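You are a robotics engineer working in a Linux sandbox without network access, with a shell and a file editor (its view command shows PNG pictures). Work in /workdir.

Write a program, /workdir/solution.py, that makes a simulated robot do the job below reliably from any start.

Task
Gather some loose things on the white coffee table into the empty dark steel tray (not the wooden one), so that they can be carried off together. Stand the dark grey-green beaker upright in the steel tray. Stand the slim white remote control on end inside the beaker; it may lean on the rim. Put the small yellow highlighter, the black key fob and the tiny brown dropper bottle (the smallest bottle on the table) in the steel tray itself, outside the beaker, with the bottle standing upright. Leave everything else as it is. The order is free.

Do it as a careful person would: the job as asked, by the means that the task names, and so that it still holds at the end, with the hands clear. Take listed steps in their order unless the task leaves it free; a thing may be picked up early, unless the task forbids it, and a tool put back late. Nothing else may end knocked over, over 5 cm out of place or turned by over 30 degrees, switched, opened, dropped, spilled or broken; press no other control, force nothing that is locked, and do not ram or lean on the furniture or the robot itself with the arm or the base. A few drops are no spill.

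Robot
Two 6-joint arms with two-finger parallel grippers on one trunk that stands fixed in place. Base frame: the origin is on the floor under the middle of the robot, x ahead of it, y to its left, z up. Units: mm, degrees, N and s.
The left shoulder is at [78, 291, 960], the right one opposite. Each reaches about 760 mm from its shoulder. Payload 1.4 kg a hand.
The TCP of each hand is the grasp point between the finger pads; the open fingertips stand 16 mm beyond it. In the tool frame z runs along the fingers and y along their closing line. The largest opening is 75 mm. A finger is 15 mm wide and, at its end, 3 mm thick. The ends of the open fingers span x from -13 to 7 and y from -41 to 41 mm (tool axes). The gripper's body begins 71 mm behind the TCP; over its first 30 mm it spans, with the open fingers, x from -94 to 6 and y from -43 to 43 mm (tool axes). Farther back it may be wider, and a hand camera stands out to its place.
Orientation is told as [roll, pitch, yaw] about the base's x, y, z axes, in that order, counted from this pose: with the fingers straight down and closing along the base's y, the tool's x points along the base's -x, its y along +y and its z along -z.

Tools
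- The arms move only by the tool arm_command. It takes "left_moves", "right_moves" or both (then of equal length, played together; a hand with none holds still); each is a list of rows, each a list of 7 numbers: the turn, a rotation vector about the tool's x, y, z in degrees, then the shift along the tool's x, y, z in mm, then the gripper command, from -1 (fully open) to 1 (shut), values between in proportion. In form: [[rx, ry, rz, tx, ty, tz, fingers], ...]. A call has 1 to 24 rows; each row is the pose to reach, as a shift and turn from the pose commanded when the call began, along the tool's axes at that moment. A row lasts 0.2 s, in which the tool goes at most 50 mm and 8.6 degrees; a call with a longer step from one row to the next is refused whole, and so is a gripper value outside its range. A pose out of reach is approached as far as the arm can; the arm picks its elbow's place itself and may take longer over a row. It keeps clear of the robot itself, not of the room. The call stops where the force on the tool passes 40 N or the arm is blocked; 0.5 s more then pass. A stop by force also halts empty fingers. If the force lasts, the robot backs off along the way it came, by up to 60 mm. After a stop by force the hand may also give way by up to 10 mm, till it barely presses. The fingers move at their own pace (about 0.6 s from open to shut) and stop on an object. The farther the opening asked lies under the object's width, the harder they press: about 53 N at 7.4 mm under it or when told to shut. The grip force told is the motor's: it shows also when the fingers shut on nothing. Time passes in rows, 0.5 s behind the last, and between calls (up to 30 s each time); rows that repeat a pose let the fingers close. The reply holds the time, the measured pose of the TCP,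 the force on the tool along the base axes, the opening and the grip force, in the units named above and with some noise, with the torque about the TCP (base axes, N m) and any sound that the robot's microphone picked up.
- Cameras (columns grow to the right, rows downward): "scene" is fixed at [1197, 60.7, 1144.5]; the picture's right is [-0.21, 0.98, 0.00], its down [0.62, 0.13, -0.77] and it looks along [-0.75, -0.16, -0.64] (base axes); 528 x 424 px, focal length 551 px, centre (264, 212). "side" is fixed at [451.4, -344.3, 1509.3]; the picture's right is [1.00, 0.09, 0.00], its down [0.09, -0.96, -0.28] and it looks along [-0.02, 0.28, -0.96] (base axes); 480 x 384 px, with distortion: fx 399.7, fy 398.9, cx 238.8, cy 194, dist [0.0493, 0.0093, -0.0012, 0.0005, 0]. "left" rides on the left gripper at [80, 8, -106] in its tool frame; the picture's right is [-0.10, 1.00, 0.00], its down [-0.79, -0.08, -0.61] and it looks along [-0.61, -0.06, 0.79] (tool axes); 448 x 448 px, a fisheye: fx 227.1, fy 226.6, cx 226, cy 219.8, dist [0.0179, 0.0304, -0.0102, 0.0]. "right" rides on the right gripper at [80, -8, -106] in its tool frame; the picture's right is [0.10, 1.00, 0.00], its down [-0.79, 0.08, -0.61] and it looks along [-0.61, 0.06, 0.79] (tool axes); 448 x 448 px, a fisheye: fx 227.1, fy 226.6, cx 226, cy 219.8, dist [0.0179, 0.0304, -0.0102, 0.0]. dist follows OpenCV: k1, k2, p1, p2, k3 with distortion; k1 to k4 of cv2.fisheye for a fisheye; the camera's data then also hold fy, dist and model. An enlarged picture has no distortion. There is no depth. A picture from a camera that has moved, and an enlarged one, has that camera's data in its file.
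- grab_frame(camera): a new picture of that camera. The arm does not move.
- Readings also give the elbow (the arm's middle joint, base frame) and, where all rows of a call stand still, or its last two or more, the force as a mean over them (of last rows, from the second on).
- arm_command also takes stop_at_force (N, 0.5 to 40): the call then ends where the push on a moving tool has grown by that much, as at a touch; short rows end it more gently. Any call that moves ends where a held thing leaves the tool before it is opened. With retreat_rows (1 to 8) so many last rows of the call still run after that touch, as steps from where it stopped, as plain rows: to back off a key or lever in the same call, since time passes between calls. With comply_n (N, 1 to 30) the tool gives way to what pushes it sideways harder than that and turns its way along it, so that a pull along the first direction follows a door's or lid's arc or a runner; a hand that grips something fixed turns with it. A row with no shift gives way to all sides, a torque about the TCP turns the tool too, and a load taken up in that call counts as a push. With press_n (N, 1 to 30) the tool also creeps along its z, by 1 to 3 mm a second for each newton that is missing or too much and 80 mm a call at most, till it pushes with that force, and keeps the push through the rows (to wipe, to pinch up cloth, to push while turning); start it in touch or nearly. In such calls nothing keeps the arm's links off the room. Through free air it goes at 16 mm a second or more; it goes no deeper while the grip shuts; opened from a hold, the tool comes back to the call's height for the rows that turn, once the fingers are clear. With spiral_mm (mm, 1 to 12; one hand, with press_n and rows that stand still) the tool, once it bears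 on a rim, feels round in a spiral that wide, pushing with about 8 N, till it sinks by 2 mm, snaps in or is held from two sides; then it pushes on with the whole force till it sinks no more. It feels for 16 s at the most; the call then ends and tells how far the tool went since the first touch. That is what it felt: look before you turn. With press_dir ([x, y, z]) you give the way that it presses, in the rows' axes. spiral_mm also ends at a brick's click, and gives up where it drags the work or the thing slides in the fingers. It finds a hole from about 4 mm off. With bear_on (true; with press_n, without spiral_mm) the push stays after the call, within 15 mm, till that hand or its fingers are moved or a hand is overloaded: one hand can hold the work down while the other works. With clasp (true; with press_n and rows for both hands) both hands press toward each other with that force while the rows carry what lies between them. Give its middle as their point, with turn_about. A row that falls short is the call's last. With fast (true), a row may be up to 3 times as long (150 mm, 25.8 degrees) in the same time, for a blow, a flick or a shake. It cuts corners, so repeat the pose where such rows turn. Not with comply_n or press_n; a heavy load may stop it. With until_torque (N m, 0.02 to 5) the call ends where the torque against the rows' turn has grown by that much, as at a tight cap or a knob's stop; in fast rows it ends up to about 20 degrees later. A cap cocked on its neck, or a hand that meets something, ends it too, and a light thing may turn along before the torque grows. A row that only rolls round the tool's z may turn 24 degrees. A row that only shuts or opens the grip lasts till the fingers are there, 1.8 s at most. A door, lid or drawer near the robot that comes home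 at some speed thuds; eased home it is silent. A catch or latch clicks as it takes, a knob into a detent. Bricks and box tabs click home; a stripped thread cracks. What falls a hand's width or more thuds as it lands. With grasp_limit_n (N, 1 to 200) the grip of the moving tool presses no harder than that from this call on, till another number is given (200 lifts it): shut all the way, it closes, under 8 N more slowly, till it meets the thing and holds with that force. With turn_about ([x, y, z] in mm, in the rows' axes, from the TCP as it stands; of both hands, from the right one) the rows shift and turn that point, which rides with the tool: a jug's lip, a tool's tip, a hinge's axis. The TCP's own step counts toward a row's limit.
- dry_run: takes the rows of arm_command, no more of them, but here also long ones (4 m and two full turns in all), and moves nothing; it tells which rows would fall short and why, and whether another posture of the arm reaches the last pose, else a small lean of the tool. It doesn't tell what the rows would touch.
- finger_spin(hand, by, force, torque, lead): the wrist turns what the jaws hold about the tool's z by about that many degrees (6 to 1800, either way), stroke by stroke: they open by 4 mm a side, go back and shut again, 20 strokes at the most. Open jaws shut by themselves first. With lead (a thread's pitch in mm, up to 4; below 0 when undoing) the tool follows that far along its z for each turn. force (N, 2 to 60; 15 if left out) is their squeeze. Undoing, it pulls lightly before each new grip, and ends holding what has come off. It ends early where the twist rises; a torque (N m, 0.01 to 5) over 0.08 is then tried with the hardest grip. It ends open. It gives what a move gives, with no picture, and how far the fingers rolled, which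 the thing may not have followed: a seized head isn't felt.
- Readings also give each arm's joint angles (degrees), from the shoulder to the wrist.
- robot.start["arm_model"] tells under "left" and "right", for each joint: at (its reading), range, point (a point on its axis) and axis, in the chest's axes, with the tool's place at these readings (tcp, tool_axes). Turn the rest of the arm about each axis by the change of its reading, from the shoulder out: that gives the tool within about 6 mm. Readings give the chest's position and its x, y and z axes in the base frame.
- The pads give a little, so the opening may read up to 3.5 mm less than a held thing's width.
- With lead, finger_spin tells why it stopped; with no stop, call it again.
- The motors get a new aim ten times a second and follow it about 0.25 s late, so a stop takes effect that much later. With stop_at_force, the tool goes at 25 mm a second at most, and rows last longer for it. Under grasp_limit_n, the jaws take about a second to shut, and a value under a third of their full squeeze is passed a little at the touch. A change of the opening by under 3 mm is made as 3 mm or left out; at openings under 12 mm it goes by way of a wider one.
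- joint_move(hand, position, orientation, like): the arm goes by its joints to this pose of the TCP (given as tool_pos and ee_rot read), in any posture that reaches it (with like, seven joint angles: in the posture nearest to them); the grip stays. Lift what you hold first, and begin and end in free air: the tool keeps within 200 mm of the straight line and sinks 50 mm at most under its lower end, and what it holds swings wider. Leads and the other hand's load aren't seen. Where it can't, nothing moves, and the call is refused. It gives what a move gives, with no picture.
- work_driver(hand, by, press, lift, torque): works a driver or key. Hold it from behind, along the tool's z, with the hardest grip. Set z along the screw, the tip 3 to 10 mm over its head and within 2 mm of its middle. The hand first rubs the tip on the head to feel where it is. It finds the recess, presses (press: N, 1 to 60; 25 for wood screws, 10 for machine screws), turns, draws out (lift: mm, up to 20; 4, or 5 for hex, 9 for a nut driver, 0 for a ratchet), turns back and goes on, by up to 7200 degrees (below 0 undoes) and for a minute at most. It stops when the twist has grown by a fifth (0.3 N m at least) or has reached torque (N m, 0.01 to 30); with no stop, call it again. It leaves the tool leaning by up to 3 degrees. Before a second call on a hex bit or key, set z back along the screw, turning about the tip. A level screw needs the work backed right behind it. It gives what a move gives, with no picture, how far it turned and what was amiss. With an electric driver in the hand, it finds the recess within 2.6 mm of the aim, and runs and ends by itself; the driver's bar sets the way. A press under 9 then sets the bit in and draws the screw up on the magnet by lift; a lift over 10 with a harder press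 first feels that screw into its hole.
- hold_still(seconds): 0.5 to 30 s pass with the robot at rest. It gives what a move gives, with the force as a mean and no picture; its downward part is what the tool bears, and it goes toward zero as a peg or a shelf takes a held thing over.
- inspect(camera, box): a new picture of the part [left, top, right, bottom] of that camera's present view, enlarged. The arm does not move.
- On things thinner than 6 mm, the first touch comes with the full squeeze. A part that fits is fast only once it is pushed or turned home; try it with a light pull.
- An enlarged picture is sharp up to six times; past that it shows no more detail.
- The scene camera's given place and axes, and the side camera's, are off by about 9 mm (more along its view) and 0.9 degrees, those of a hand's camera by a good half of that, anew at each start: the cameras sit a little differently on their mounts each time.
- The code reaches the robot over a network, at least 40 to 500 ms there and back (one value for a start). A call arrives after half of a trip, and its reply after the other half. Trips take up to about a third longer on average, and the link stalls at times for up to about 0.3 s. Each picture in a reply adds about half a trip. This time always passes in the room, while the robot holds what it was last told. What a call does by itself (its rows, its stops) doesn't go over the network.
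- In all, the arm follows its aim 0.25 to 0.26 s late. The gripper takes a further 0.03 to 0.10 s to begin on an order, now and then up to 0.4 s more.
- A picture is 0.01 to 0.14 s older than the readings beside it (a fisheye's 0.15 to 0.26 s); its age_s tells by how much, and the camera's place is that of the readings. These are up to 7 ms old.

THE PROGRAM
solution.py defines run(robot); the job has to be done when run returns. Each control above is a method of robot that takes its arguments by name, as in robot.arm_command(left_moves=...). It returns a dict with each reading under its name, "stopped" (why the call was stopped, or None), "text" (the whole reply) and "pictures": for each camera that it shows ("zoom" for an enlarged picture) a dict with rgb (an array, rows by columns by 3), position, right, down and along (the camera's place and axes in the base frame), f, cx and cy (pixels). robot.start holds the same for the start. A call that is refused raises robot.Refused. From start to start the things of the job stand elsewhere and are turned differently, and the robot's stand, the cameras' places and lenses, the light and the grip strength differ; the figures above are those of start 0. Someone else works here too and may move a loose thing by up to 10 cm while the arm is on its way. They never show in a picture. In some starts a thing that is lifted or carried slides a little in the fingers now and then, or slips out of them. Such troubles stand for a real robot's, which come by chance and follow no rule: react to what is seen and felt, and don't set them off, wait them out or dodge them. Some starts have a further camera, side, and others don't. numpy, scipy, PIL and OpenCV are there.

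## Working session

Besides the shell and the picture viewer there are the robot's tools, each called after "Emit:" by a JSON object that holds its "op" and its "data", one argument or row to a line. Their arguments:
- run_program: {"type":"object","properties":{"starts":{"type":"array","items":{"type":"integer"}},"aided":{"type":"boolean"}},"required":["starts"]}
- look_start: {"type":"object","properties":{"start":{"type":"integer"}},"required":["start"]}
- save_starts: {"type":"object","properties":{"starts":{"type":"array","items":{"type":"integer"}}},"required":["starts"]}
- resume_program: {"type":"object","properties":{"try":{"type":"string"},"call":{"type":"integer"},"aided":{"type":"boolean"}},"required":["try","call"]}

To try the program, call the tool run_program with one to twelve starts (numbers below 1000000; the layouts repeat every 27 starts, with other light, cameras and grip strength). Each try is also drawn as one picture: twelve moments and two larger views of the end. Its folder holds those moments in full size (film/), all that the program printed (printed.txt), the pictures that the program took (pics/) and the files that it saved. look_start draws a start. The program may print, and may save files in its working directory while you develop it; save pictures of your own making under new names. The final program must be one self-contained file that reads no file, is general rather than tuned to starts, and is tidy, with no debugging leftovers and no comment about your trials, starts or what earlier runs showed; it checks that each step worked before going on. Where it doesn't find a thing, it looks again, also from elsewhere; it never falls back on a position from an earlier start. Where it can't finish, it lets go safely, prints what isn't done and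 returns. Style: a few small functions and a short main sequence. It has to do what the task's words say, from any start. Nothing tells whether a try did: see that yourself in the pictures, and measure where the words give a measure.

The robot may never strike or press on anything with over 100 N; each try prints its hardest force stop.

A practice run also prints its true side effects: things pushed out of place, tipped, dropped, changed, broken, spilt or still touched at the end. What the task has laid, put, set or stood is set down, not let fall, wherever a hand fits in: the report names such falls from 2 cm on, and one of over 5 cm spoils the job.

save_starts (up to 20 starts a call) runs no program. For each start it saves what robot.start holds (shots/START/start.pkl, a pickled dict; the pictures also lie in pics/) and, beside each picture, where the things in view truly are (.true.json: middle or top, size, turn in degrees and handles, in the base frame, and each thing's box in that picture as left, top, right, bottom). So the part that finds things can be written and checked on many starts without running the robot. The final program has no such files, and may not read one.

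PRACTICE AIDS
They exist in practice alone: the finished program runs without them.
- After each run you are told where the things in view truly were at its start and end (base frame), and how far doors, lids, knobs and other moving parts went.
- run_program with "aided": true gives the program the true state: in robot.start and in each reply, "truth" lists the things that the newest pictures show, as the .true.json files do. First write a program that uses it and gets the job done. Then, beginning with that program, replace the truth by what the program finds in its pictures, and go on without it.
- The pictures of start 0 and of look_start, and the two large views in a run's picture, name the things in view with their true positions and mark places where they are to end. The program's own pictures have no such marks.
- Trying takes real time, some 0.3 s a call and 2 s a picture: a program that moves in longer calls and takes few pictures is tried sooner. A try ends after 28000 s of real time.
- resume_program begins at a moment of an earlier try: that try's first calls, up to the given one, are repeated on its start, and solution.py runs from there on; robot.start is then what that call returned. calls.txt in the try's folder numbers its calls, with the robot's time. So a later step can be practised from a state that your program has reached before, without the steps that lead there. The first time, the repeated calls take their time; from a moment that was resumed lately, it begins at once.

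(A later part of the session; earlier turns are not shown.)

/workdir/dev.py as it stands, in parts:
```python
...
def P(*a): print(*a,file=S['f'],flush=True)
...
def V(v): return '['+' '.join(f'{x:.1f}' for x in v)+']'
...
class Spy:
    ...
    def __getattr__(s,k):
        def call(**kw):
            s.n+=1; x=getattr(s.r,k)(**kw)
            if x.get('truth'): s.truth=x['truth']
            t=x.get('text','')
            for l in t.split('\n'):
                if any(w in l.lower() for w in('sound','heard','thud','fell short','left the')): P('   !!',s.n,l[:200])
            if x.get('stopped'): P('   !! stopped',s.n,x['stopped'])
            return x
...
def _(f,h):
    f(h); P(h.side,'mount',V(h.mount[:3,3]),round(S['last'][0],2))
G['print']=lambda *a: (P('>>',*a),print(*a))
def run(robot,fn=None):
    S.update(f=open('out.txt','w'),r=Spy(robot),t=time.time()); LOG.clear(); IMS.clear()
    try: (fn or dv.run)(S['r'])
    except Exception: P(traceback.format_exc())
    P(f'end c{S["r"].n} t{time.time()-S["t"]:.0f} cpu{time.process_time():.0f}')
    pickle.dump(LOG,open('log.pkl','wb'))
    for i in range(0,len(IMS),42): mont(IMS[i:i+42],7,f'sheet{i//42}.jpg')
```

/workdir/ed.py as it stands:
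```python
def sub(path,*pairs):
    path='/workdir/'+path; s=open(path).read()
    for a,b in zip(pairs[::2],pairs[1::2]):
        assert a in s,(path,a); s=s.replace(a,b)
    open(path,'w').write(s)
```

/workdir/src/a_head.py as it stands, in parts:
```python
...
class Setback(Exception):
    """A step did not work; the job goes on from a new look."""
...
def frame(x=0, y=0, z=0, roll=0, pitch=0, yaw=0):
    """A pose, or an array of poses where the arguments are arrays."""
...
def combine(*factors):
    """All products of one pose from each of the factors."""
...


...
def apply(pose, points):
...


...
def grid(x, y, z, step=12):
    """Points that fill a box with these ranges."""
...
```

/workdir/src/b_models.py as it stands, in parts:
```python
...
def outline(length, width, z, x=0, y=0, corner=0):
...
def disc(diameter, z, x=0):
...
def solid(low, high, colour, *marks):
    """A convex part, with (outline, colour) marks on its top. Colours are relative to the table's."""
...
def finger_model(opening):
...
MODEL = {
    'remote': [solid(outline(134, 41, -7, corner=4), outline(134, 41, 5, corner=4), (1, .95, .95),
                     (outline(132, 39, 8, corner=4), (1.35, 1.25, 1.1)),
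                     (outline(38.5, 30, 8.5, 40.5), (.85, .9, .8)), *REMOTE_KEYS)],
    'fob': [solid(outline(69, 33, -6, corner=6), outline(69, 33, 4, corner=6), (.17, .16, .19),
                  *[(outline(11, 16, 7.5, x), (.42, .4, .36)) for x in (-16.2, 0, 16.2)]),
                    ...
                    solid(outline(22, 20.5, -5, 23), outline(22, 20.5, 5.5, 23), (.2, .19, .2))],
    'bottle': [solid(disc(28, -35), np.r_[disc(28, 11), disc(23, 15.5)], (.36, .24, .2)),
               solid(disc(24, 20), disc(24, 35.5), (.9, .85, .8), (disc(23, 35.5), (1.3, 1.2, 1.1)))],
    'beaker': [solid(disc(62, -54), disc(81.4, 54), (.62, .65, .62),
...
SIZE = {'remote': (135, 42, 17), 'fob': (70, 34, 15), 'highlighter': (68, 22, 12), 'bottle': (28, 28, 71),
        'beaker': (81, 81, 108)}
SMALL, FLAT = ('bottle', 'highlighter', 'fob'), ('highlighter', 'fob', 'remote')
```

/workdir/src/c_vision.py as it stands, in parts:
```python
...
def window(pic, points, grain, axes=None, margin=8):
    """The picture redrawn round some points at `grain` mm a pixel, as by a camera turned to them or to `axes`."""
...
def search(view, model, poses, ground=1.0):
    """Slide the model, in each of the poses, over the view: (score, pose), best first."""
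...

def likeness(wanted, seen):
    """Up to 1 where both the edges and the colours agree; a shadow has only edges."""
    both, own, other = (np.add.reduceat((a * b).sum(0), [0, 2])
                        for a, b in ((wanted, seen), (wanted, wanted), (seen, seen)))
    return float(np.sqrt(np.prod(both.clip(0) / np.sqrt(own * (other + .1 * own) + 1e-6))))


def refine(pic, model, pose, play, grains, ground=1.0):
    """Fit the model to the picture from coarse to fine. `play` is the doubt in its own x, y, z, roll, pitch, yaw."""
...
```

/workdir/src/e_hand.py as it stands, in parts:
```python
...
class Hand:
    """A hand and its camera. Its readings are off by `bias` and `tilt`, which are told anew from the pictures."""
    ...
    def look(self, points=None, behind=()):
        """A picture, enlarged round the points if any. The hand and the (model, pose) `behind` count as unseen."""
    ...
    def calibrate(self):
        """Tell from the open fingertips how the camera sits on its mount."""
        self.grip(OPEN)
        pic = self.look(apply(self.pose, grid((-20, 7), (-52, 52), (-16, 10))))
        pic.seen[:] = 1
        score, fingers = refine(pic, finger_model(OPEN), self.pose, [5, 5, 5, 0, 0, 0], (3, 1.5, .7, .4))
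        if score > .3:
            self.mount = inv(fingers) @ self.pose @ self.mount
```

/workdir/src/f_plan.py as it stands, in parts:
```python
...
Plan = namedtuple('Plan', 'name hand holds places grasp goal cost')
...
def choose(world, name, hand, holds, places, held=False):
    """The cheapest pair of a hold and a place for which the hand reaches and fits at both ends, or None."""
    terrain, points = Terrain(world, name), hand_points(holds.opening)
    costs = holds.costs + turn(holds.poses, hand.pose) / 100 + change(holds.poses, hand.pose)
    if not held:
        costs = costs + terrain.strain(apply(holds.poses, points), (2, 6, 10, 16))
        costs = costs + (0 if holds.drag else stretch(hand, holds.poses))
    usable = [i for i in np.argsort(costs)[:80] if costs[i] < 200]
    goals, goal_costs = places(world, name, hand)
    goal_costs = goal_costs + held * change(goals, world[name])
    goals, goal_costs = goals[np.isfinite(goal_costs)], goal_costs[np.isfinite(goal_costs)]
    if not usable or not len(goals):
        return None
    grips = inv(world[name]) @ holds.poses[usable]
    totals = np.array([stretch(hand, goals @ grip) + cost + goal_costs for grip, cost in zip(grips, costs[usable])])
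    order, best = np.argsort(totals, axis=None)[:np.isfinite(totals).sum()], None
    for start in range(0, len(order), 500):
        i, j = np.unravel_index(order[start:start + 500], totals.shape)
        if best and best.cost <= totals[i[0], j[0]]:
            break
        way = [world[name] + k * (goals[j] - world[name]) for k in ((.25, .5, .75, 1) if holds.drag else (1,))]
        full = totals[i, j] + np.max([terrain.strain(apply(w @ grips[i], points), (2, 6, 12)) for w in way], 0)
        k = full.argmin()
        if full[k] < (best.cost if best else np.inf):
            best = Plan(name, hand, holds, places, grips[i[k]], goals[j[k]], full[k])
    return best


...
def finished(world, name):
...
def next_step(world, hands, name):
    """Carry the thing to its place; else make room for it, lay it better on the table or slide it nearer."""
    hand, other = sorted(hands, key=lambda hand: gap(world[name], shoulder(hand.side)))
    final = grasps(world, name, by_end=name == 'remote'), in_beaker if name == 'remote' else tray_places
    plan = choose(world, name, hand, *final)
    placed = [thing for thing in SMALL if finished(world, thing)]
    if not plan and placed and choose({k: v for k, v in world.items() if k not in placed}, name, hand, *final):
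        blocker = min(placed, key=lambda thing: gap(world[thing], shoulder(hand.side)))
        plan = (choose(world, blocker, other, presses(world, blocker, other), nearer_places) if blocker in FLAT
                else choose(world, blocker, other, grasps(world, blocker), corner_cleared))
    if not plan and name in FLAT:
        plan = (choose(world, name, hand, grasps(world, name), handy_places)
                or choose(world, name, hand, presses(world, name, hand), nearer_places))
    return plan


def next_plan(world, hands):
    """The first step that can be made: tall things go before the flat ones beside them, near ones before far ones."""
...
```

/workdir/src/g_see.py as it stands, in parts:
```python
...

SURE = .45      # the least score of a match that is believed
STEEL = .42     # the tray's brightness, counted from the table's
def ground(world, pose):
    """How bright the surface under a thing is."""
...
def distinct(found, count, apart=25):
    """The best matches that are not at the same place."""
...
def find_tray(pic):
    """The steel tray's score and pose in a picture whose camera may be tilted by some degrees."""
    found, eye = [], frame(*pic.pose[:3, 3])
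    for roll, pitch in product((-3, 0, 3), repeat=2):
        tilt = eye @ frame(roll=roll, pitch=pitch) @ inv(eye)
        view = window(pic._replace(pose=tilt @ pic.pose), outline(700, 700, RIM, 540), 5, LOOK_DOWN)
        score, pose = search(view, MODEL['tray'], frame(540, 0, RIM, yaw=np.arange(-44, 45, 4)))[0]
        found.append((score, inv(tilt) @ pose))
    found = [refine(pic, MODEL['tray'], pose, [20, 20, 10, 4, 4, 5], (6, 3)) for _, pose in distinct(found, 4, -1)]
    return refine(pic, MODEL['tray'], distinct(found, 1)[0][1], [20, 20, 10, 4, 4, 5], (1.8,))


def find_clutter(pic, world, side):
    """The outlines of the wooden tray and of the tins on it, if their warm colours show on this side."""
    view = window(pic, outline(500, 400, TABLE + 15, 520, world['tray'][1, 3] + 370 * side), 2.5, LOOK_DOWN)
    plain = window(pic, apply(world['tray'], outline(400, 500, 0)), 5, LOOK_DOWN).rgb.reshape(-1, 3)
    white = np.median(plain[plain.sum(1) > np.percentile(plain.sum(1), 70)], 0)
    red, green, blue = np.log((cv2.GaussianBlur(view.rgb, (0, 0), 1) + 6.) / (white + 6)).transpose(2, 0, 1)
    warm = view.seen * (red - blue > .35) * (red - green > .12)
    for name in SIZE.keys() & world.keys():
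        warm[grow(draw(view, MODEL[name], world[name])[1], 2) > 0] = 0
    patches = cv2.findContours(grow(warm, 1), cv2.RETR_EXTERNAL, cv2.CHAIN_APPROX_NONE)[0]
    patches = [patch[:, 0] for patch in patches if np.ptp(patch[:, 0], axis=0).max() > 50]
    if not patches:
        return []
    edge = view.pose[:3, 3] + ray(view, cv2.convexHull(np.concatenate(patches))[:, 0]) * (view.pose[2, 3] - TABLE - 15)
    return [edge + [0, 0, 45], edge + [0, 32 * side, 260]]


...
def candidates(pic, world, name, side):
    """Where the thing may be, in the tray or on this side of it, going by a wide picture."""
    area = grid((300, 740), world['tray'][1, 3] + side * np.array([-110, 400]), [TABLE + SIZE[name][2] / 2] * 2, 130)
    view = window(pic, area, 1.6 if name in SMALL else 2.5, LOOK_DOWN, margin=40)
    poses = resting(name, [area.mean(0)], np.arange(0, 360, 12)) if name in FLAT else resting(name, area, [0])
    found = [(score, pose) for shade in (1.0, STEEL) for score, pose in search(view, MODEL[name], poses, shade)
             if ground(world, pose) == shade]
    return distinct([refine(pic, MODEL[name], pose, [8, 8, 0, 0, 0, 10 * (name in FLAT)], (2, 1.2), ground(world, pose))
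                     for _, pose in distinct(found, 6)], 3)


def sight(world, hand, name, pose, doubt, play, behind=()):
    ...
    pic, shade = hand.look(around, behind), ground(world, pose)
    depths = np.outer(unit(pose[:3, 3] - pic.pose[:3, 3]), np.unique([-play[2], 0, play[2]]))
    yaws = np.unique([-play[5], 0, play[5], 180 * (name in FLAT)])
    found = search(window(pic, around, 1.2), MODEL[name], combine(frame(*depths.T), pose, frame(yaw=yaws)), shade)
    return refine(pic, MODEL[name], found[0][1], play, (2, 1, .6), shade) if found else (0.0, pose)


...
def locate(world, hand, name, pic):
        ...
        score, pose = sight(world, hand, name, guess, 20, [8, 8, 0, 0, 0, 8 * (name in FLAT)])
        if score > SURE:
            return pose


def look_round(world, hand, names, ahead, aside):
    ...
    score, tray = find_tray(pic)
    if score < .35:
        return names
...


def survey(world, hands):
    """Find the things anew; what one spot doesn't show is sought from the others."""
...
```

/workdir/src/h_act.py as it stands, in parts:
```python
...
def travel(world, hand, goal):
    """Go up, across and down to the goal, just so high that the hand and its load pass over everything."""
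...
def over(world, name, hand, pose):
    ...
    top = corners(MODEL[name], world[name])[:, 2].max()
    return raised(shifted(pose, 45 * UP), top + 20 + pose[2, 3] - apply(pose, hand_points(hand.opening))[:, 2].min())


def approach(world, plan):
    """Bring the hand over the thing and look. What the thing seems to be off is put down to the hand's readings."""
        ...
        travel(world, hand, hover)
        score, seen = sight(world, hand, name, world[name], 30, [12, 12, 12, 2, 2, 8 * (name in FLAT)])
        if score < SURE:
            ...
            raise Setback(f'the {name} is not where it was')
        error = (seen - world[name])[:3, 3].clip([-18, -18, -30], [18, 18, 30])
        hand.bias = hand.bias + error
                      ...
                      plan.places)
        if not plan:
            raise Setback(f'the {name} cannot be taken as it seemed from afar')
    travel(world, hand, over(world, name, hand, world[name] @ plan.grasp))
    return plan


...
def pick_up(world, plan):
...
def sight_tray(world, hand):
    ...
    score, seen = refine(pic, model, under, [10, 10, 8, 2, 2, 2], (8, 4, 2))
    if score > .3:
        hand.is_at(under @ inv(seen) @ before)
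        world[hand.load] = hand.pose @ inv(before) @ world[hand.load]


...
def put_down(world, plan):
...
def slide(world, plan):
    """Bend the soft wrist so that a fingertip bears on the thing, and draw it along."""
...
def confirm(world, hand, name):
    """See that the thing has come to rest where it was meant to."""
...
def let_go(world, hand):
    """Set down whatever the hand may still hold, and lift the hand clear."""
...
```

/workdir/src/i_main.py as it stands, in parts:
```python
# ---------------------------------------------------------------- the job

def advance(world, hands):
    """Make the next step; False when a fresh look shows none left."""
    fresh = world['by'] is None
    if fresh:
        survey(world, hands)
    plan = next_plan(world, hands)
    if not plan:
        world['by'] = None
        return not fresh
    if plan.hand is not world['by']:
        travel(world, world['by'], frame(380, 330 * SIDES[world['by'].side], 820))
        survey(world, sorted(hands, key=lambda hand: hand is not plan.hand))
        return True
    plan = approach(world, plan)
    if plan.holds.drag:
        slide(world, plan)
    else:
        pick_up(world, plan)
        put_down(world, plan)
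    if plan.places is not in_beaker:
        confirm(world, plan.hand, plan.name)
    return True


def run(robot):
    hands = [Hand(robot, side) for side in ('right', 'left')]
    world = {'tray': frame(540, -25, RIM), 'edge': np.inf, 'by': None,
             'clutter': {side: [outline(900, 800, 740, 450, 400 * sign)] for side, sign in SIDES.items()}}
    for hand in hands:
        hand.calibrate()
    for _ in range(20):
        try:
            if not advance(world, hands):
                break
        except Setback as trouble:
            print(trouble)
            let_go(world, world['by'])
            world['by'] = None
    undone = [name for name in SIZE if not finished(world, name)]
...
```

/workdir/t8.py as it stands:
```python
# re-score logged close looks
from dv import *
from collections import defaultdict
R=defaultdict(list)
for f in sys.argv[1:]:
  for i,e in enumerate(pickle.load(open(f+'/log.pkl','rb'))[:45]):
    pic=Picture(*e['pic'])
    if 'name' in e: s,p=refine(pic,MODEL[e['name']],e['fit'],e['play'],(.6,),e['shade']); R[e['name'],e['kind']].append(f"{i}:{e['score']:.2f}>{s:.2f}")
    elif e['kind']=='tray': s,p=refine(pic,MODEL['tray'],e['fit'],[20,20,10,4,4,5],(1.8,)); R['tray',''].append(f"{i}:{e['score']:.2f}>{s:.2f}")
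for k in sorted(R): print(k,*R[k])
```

View /workdir/v/a.png

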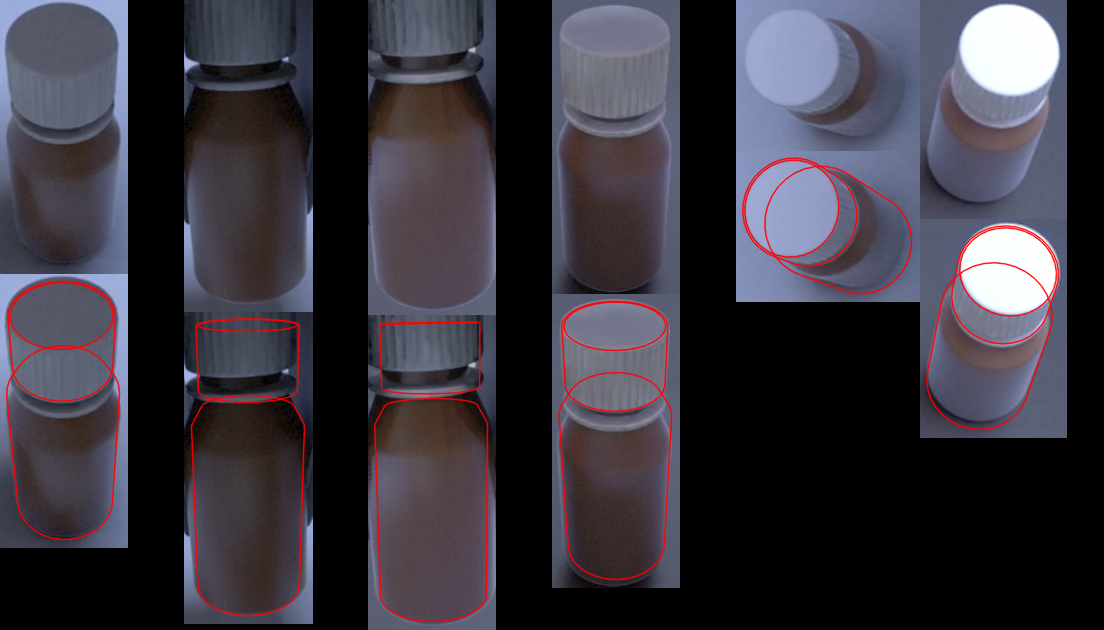

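```bash
cd /workdir && python - <<'E'
from ed import sub
sub('src/b_models.py','''[solid(disc(28, -35), np.r_[disc(28, 11), disc(23, 15.5)], (.36, .24, .2)),
''','''[solid(disc(27, -35.5), np.r_[disc(28, -33), disc(28, 7), disc(20, 15)], (.36, .24, .2)),
               solid(disc(24, 16), disc(24, 17), (.8, .75, .7), (disc(19, 17.5), (.36, .24, .2))),
''')
sub('src/e_hand.py','''        pic = self.look(apply(self.pose, grid((-20, 7), (-52, 52), (-16, 10))))
        pic.seen[:] = 1
        score, fingers = refine(pic, finger_model(OPEN), self.pose, [5, 5, 5, 0, 0, 0], (3, 1.5, .7, .4))
        if score > .3:
''','''        pic = self.look(apply(self.pose, grid((-20, 7), (-52, 52), (-16, 10))))
        pic.seen[:] = 1
        score, fingers = best(refine(pic, finger_model(OPEN), self.pose @ start, [8, 8, 8, 0, 0, 0], (3, 1.5, .7))
                              for start in combine(frame(y=[-4, 4]), frame([-6, 6], 0, [9, -9])))
        if score > .25:
''')
sub('src/c_vision.py','''def likeness(''','''def best(matches):
    return max(matches, key=lambda match: match[0])


def likeness(''')
sub('src/f_plan.py','''order, best = np.argsort''','''order, plan = np.argsort''','if best and best.cost','if plan and plan.cost','(best.cost if best else np.inf)','(plan.cost if plan else np.inf)','best = Plan(','plan = Plan(','    return best\n','    return plan\n')
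sub('src/g_see.py','SURE = .45 ','SURE = .36 ','product((-3, 0, 3), repeat=2)','product((-4, 0, 4), repeat=2)',"distinct(found, 1)[0][1]","best(found)[1]",'if score < .35:','if score < .3:',
'''    yaws = np.unique([-play[5], 0, play[5], 180 * (name in FLAT)])
    found = search(window(pic, around, 1.2), MODEL[name], combine(frame(*depths.T), pose, frame(yaw=yaws)), shade)
''','''    tries = combine(frame(*depths.T), pose, frame(yaw=np.unique([-play[5], 0, play[5]])))
    found = search(window(pic, around, 1.2), MODEL[name], tries, shade)
''','''        if score > SURE:
            return pose
''','''        if score > SURE:
            return pose
''',
'''outline(500, 400, TABLE + 15, 520,''','''outline(500, 400, RIM - 10, 520,''','(view.pose[2, 3] - TABLE - 15)','(view.pose[2, 3] - RIM + 10)',
'[edge + [0, 0, 45], edge + [0, 32 * side, 260]]','[edge + 15 * UP, edge + [28, 28 * side, 235]]',
'''    return distinct([refine(pic, MODEL[name], pose, [8, 8, 0, 0, 0, 10 * (name in FLAT)], (2, 1.2), ground(world, pose))
                     for _, pose in distinct(found, 6)], 3)
''','''    poses = combine([pose for _, pose in distinct(found, 5)], frame(yaw=[0, 180] if name in FLAT else 0))
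    return distinct([refine(pic, MODEL[name], pose, [8, 8, 0, 0, 0, 10 * (name in FLAT)], (2, 1.2), ground(world, pose))
                     for pose in poses], 3)
''')
sub('src/h_act.py','''top + 20 + pose''','''top + 35 + pose''','''        if not plan:
            raise Setback(f'the {name} cannot be taken as it seemed from afar')
''','''        if not plan:
            return None
''','[12, 12, 12, 2, 2, 8 * (name in FLAT)]','[12, 12, 16, 2, 2, 8 * (name in FLAT)]','.clip([-18, -18, -30], [18, 18, 30])','.clip([-18, -18, -40], [18, 18, 40])',
"    if score > .3:\n        hand.is_at","    if score > .25:\n        hand.is_at")
open('src/i_main.py','w').write('''# ---------------------------------------------------------------- the job

def take_turn(world, hands, hand):
    """Move the other hand out of the way, and look round with this one."""
    if world['by'] not in (None, hand):
        travel(world, world['by'], frame(380, 330 * SIDES[world['by'].side], 820))
    survey(world, sorted(hands, key=lambda other: other is not hand))


def carry_out(world, plan):
    plan = approach(world, plan)
    if not plan:
        return
    if plan.holds.drag:
        slide(world, plan)
    else:
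        pick_up(world, plan)
        put_down(world, plan)
    if plan.places is not in_beaker:
        confirm(world, plan.hand, plan.name)


def run(robot):
    hands = [Hand(robot, side) for side in ('right', 'left')]
    world = {'tray': frame(540, -25, RIM), 'edge': np.inf, 'by': None,
             'clutter': {side: [outline(900, 800, 740, 450, 400 * sign)] for side, sign in SIDES.items()}}
    for hand in hands:
        hand.calibrate()
    hand, fresh = hands[0], False
    for _ in range(30):
        try:
            plan = world['by'] and next_plan(world, hands)
            if plan and plan.hand is world['by']:
                hand, fresh = plan.hand, False
                carry_out(world, plan)
            elif plan or not fresh:
                hand, fresh = plan.hand if plan else hand, True
                take_turn(world, hands, hand)
            else:
                break
        except Setback as trouble:
            print(trouble)
            let_go(world, hand)
            world['by'], fresh = None, False
    undone = [name for name in SIZE if not finished(world, name)]
    print('Not in place: ' + ', '.join(undone) if undone else 'Everything is in the tray.')
''')
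sub('dev.py',"s.n+=1; x=getattr(s.r,k)(**kw)","s.n+=1; t0=time.time(); x=getattr(s.r,k)(**kw); S['T'][k]=S['T'].get(k,0)+time.time()-t0\n            if s.n>S['max']: raise SystemError('too long')","S.update(f=","S.update(T={},max=600,f=","cpu{time.process_time():.0f}')","cpu{time.process_time():.0f}',{k:round(v) for k,v in S['T'].items()})",
"f(h); P(h.side,'mount',V(h.mount[:3,3]),round(S['last'][0],2))","f(h); P(h.side,'mount',V(h.mount[:3,3]))")
E
python t8.py runs/014_start18 | grep bottle
```

```text
('bottle', 'approach') 8:0.47>0.53
('bottle', 'check_load') 9:0.38>0.27 11:0.46>0.50
('bottle', 'confirm') 12:0.46>0.51
('bottle', 'locate') 7:0.59>0.57 19:0.48>0.56 26:0.50>0.56 31:0.57>0.58 35:0.49>0.55 40:0.57>0.58 44:0.49>0.56
```

Emit:
{"op": "run_program", "data": {
  "starts": [2,6],
  "aided": true
}}

```text
start 2: the program ran to its end; ended at 528 s after 403 calls; force stops 0; side effects: none; picture: runs/015_start2/film.png
truly, at the start (base frame, mm): dark green beaker middle [533.0, -295.0, 479.0], turned -57.0 degrees; steel tray top [540.0, 10.0, 427.0], turned -90.0 degrees; remote control middle [382.0, -277.0, 433.0], turned -121.0 degrees; tea cup top [533.0, -295.0, 430.0], turned -57.0 degrees; small highlighter middle [470.0, 229.0, 431.0], turned 76.0 degrees; key fob middle [648.0, 282.0, 432.0], turned 61.0 degrees; dropper bottle middle [380.0, 240.0, 459.0], turned -90.0 degrees; lid middle [380.0, 240.0, 488.0], turned -90.0 degrees; tall red tea tin lid middle [467.0, 435.0, 667.0], turned -92.0 degrees; tall red tea tin middle [467.0, 435.0, 569.0], turned -92.0 degrees; round red tea caddy lid middle [636.0, 424.0, 634.0], turned -90.0 degrees; orange tea tin lid middle [464.0, 529.0, 630.0], turned -92.0 degrees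; round red tea caddy middle [636.0, 424.0, 548.0], turned -90.0 degrees; slim red tea caddy lid middle [589.0, 512.0, 614.0], turned -90.0 degrees; steel tray middle [540.0, 10.0, 449.0], turned -90.0 degrees; orange tea tin middle [464.0, 529.0, 548.0], turned -92.0 degrees
truly, at the end (base frame, mm): dark green beaker middle [504.0, -72.0, 483.0], turned -123.0 degrees; steel tray top [541.0, 14.0, 427.0], turned -91.0 degrees; remote control middle [506.0, -70.0, 501.0], turned 8.0 degrees; tea cup top [504.0, -72.0, 434.0], turned -123.0 degrees; small highlighter middle [417.0, 30.0, 435.0], turned -80.0 degrees; key fob middle [462.0, 84.0, 436.0], turned -59.0 degrees; dropper bottle middle [521.0, 82.0, 463.0], turned -116.0 degrees; tall red tea tin lid middle [467.0, 435.0, 667.0], turned -92.0 degrees; round red tea caddy lid middle [636.0, 424.0, 634.0], turned -90.0 degrees; tall red tea tin middle [467.0, 435.0, 569.0], turned -92.0 degrees; lid middle [521.0, 82.0, 492.0], turned -116.0 degrees; orange tea tin lid middle [464.0, 529.0, 630.0], turned -92.0 degrees; slim red tea caddy lid middle [589.0, 512.0, 614.0], turned -90.0 degrees; round red tea caddy middle [636.0, 424.0, 548.0], turned -90.0 degrees; orange tea tin middle [464.0, 529.0, 548.0], turned -92.0 degrees; slim red tea caddy middle [589.0, 512.0, 537.0], turned -90.0 degrees
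truly, parts that move: coffee table drawer slides from 0 (shut) to 320 (open) mm: 0 at the start, 0 to 0 on the way, 0 at the end
the highlighter is not where it was
the highlighter did not come to rest as it should
the fob did not come to rest as it should
Not in place: remote

start 6: the program ran to its end; ended at 610 s after 516 calls; force stops 0; side effects: none; picture: runs/015_start6/film.png
truly, at the start (base frame, mm): dark green beaker middle [616.0, -190.0, 479.0], turned 162.0 degrees; steel tray top [471.0, 73.0, 427.0], turned 94.0 degrees; remote control middle [340.0, -255.0, 433.0], turned -64.0 degrees; tea cup top [616.0, -190.0, 430.0], turned 162.0 degrees; small highlighter middle [492.0, 282.0, 431.0], turned -13.0 degrees; key fob middle [642.0, 325.0, 432.0], turned -2.0 degrees; dropper bottle middle [330.0, 340.0, 459.0], turned -90.0 degrees; lid middle [330.0, 340.0, 488.0], turned -90.0 degrees; steel tray middle [471.0, 73.0, 449.0], turned 94.0 degrees; tall red tea tin lid middle [417.0, 535.0, 667.0], turned -92.0 degrees; tall red tea tin middle [417.0, 535.0, 569.0], turned -92.0 degrees; round red tea caddy lid middle [586.0, 524.0, 634.0], turned -90.0 degrees
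truly, at the end (base frame, mm): dark green beaker middle [523.0, 34.0, 483.0], turned 176.0 degrees; steel tray top [471.0, 73.0, 427.0], turned 94.0 degrees; remote control middle [520.0, 38.0, 501.0], turned 124.0 degrees; tea cup top [523.0, 34.0, 434.0], turned 176.0 degrees; small highlighter middle [336.0, 39.0, 435.0], turned 68.0 degrees; key fob middle [358.0, 141.0, 436.0], turned 2.0 degrees; dropper bottle middle [421.0, 90.0, 463.0], turned -72.0 degrees; lid middle [421.0, 90.0, 492.0], turned -72.0 degrees; tall red tea tin lid middle [417.0, 535.0, 667.0], turned -92.0 degrees; round red tea caddy lid middle [586.0, 524.0, 634.0], turned -90.0 degrees; steel tray middle [471.0, 73.0, 449.0], turned 94.0 degrees; tall red tea tin middle [417.0, 535.0, 569.0], turned -92.0 degrees; round red tea caddy middle [586.0, 524.0, 548.0], turned -90.0 degrees; orange tea tin lid middle [414.0, 629.0, 630.0], turned -92.0 degrees; slim red tea caddy lid middle [539.0, 611.0, 614.0], turned -90.0 degrees
the bottle did not come to rest as it should
the remote is not where it was
there is no place for the remote as it is held
Everything is in the tray.
```

```bash
cd /workdir; cat > lg.sh <<'E'
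#!/bin/bash
# compact log: without survey lines unless -a
if [ "$2" = -a ]; then cat runs/$1*/out.txt; else grep -v -e ' locate ' -e '^ #' -e 'mount' runs/$1*/out.txt; fi | sed -e 's/ true \[/ T[/' -e 's/\.0\b//g' -e 's/-0\b/0/g' -e 's/, / /g' | cut -c1-190
E
chmod +x lg.sh; ./lg.sh 015_start2
```

```text
    right tray [569 3 473 0 0 -4] bias [0 0 2.9] [-1.1 -2.8 0]
    left tray [535 17 473 0 0 -2] bias [0 0 -12.8] [1.3 0.1 0]
c22 t71 PLAN left bottle tray_places cost 6 from [378 255 462 0 -25 0] to [518 85 464 0 -25 -22]
  #7 c27 approach bottle 0.54 [388 242 452 3 4 0] d[4.7 -12.3 -8.6 3.1 4.3 0] op 56 T[380 240 459] yaw -90 z [425 493]
  c35 lower [378 255 462 0 -25 0] off [0.7 0.3 1 0.1 0.3 0.1] calls 7 slack 21.4 F [0.2 0.6 3]
  #8 c39 check_load bottle 0.47 [377 255 496 3 4 19] d[2.4 -1.1 6.4 2.8 3.2 19.3] op 26.9 T[370 246 487] yaw -90 z [452 522]
  #9 c43 tray 0.52 bias [4.7 -12.3 -21.4] -> [11.6 -11.8 -12.7] [0.4 1.5 0.7]
  #10 c45 check_load bottle 0.47 [508 80 512 1 5 -1] d[1.4 -3.1 -1.3 1.8 2.9 1.7] op 26.9 T[508 83 510] yaw -113 z [475 546]
  c58 lower [505 89 458 -3 -33 -23] off [3.5 -1.5 4.7 0 0.8 0] calls 8 slack 11.2 F [3.7 -1.6 -1.3]
  #11 c62 confirm bottle 0.50 [514 83 466 1 1 -3] d[1.3 0.2 3.4 1.1 0.9 0] op 55.8 T[519 79 463] yaw -115 z [429 497]
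c62 t194 PLAN left highlighter tray_places cost 6 from [472 236 442 0 -20 73] to [410 22 444 0 -20 -82]
  #12 c68 approach highlighter 0.07 [472 230 468 -3 18 76] d[-1.9 -11.1 36.5 -2.8 18 3.1] op 45.8 T[543 225 431] yaw 77 z [425 437]
>> the highlighter is not where it was
    left tray [538 11 473 0 0 -2] bias [0 0 -8.5] [0.5 0.2 0]
c80 t239 PLAN left highlighter nearer_places cost 6 from [546 243 459 0 -30 -1] to [456 273 459 0 -30 -1]
  #17 c84 approach highlighter 0.65 [549 226 427 2 -3 76] d[0.4 0.3 -3.8 2.3 -2.8 2.2] op 74.9 T[543 225 431] yaw 77 z [425 437]
  c98 lower [545 243 459 0 -30 1] off [2.7 0.6 -6.6 0.3 -1.1 0.4] calls 13 slack 10.9 F [2.2 0.4 3.6]
  #18 c102 confirm highlighter 0.12 [447 284 433 28 -9 112] d[-10.8 27.7 2 27.5 -8.7 35.8] op 74.9 T[502 249 431] yaw 11 z [425 437]
>> the highlighter did not come to rest as it should
    left tray [536 11 473 0 0 -2] bias [0 0 -9.7] [0.6 0.1 0]
c113 t308 PLAN left highlighter tray_places cost 5 from [502 252 442 0 -20 9] to [410 15 445 0 -20 -82]
  #23 c118 approach highlighter 0.63 [509 252 424 0 -4 9] d[2.6 -1.1 -7 0 -3.9 0.3] op 45.8 T[502 249 431] yaw 11 z [425 437]
  c124 lower [502 252 442 0 -20 9] off [0.4 0.2 14.1 0.3 1.1 0.3] calls 5 slack 13.3 F [2.4 0.3 3.4]
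  #24 c128 check_load highlighter 0.61 [496 257 453 0 -2 10] d[0.5 3.1 -13.1 0.2 -2.4 1.3] op 21.1 T[488 256 452] yaw 12 z [445 458]
  #25 c132 tray 0.22 bias [2.6 -1.1 -16.7] -> [2.6 -1.1 -16.7] [0.6 0.1 0]
  #26 c134 check_load highlighter 0.62 [410 9 492 0 0 -82] d[-2.2 -2 -1.4 0.1 0.5 0.2] op 21.1 T[414 27 490] yaw -80 z [482 498]
  c146 lower [412 16 459 1 -17 -83] off [2.1 -2 4.3 0 0.4 0.3] calls 8 slack 11 F [-1 0.6 4]
  #27 c150 confirm highlighter 0.69 [413 8 435 1 -2 -81] d[2.4 -2.6 1.7 1.2 -1.6 0.8] op 46.1 T[416 26 435] yaw -79 z [429 441]
c150 t399 PLAN left fob nearer_places cost 129 from [668 270 475 27 -14 -58] to [478 270 475 27 -14 -58]
  #28 c155 approach fob 0.65 [644 273 441 1 -1 60] d[-5.1 3.2 9.3 1.5 0.5 0.9] op 75 T[648 282 432] yaw 61 z [425 440]
  #29 c159 approach fob 0.64 [649 269 431 2 -1 60] d[0.2 0.1 0.6 2.1 -1.4 0.2] op 75 T[648 282 432] yaw 61 z [425 440]
  #30 c163 approach fob 0.64 [649 269 432 2 -1 59] d[0.5 0 0.8 2.3 0.8 0.6] op 75 T[648 282 432] yaw 61 z [425 440]
  #31 c167 approach fob 0.63 [649 270 432 3 -1 59] d[0.6 0.3 0.1 3.1 0.8 0.2] op 75 T[648 282 432] yaw 61 z [425 440]
  c174 lower [668 270 475 27 -14 -57] off [-41.4 -23 45.4 -3.8 0.2 -2.5] calls 5 slack -2.3 F [4.1 0.9 -6]
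  #32 c178 confirm fob 0.04 [439 231 433 3 -7 85] d[-20.6 -28.4 1.7 3.5 -7.2 26] op 75 T[648 282 432] yaw 61 z [425 440]
>> the fob did not come to rest as it should
    left tray [538 9 473 0 0 -2] bias [0 0 -7.2] [0.3 0.4 0]
c190 t493 PLAN left fob nearer_places cost 44 from [627 288 460 0 -50 15] to [437 288 460 0 -50 15]
  #37 c194 approach fob 0.56 [651 276 431 1 -2 61] d[1.9 8.9 -1.7 0.6 -1.6 2.4] op 75 T[648 282 432] yaw 61 z [425 440]
  c203 lower [626 287 460 0 -50 18] off [-3.7 0 4.2 0.1 0.2 0.2] calls 8 slack 0.9 F [2.1 0.5 -2]
  #38 c207 confirm fob 0.59 [452 254 433 -1 0 56] d[-7 -3.1 0.4 -1.2 0.1 -5] op 75 T[460 269 432] yaw 61 z [425 440]
c207 t550 PLAN left fob tray_places cost 10 from [438 232 442 0 -25 56] to [443 90 444 0 -25 -62]
  #39 c212 approach fob 0.61 [454 255 430 1 -1 58] d[1.7 1.1 -2.7 1.1 -1.2 2.1] op 57.9 T[460 269 432] yaw 61 z [425 440]
  c219 lower [439 232 442 0 -25 58] off [1.5 0.9 9.1 0.4 0.3 0.3] calls 6 slack 19.2 F [1.4 -1.3 3.4]
  #40 c223 check_load fob 0.61 [444 262 458 1 -2 57] d[-1.7 6.3 -8.7 1.6 -1.6 -1.4] op 33.3 T[448 275 457] yaw 59 z [449 465]
  #41 c227 tray 0.28 bias [3.6 10 -11.5] -> [0.1 11.8 -4.5] [0.3 0.7 0.2]
  #42 c229 check_load fob 0.65 [458 64 487 -1 -1 -63] d[-1.5 0.5 0.7 0.8 0.4 0.6] op 33.3 T[461 81 494] yaw -60 z [486 502]
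  c246 lower [442 94 454 1 -23 -61] off [2.8 -2.9 -6.5 0 -1.2 0.1] calls 13 slack 17.6 F [2.2 -1.5 0.8]
  #43 c250 confirm fob 0.58 [460 69 427 2 -1 -60] d[4.9 1.5 -7 1.6 0.6 1.9] op 58.2 T[462 84 436] yaw -59 z [429 444]
    right tray [561 12 473 0 0 -5] bias [0 0 11.2] [0.3 -3.4 0]
c267 t711 PLAN right beaker tray_places cost 7 from [503 -323 530 5 -5 -16] to [512 -41 530 5 -5 -81]
  #50 c271 approach beaker 0.76 [540 -298 463 0 -2 -1] d[18.5 -11 -17.3 0.1 -2.2 0] op 40 T[533 -295 479] yaw -57 z [425 533]
  #51 c275 approach beaker 0.77 [522 -289 480 -1 -2 -1] d[0 -1.9 0.6 0.6 -2 0] op 40 T[533 -295 479] yaw -57 z [425 533]
  c285 lower [495 -317 530 5 -5 -31] off [0.4 0.1 -2 0.1 0.1 0] calls 8 slack 8.5 F [-6.9 1.8 3.9]
  #52 c289 check_load beaker 0.66 [504 -288 500 0 2 7] d[0.8 -2 2.5 0.1 0.2 7.9] op 5.8 T[519 -296 496] yaw -65 z [438 554]
  #53 c294 tray 0.28 bias [18 -12.9 -6.7] -> [28.2 -4.1 -11.8] [3.1 -3.5 0.8]
  #54 c296 check_load beaker 0.61 [519 -41 546 3 -3 -38] d[2 -1.4 -2.9 0.2 0.4 0.4] op 5.8 T[542 -43 538] yaw -110 z [482 593]
  c302 lower [463 -35 531 5 -5 -81] off [2 1.9 10.7 0.1 0.2 0] calls 5 slack 6.8 F [4.2 2.2 -1.7]
  #55 c306 confirm beaker 0.69 [504 -36 491 1 -3 -42] d[1.9 1.8 10.1 0.9 -2.9 0] op 39.7 T[525 -36 483] yaw -115 z [429 537]
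c306 t812 PLAN right remote in_beaker cost 4 from [355 -298 442 0 10 -125] to [502 -43 549 0 -80 80]
  #56 c311 approach remote 0.77 [356 -280 437 0 -3 -126] d[-26.9 -23.1 2.3 0.5 -2.9 0.9] op 65.8 T[382 -277 433] yaw -121 z [425 442]
  #57 c316 approach remote 0.82 [376 -264 433 0 -3 -126] d[2 -1.6 -1.4 0.1 -3.1 0.2] op 65.8 T[382 -277 433] yaw -121 z [425 442]
  c325 lower [345 -302 442 0 10 -126] off [0.4 0.3 12 0.3 0.5 0] calls 5 slack 14.5 F [0.9 0.7 5.4]
  #58 c329 check_load remote 0.82 [364 -259 460 0 -4 -124] d[2.7 0.1 -12.1 1.5 -3.1 1.4] op 41.8 T[374 -276 458] yaw -119 z [448 468]
  #59 c334 sight_beaker beaker 0.09 [462 -28 518 4 3 -42] d[-41.2 8 36.8 3.7 3.5 0] op 41.4 T[525 -36 483] yaw -115 z [429 537]
  #60 c336 check_load remote 0.49 [399 -100 629 156 -88 -160] d[1.8 0.7 0.6 0.7 -4.3 -1.1] op 41.4 T[404 -132 623] yaw 53 z [554 692]
  c349 lower [490 -36 553 0 -72 -2] off [2.9 1.5 10.2 4.1 -1.1 -3.9] calls 11 slack 22.2 F [2.5 1.5 -3.4]
    right tray [563 13 473 0 0 -5] bias [0 0 13.5] [0.3 -3.2 0.2]
    left tray [539 12 473 0 0 -3] bias [0 0 -4.9] [0.2 0.7 0]
    right tray [552 19 473 0 0 -5] bias [0 0 7.6] [0.5 -2.8 0]
    left tray [539 21 473 0 0 -3] bias [0 0 -7.6] [1.3 0.4 0]
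    right tray [569 -31 473 0 0 -4] bias [0 0 -13.2] [-5.4 -2.3 0]
    left tray [531 15 473 0 0 -3] bias [0 0 -9.8] [0.1 0.3 0]
>> Not in place: remote
end c403 t1087 cpu116 {'hold_still': 253 'inspect': 49 'arm_command': 657 'grab_frame': 14}
```

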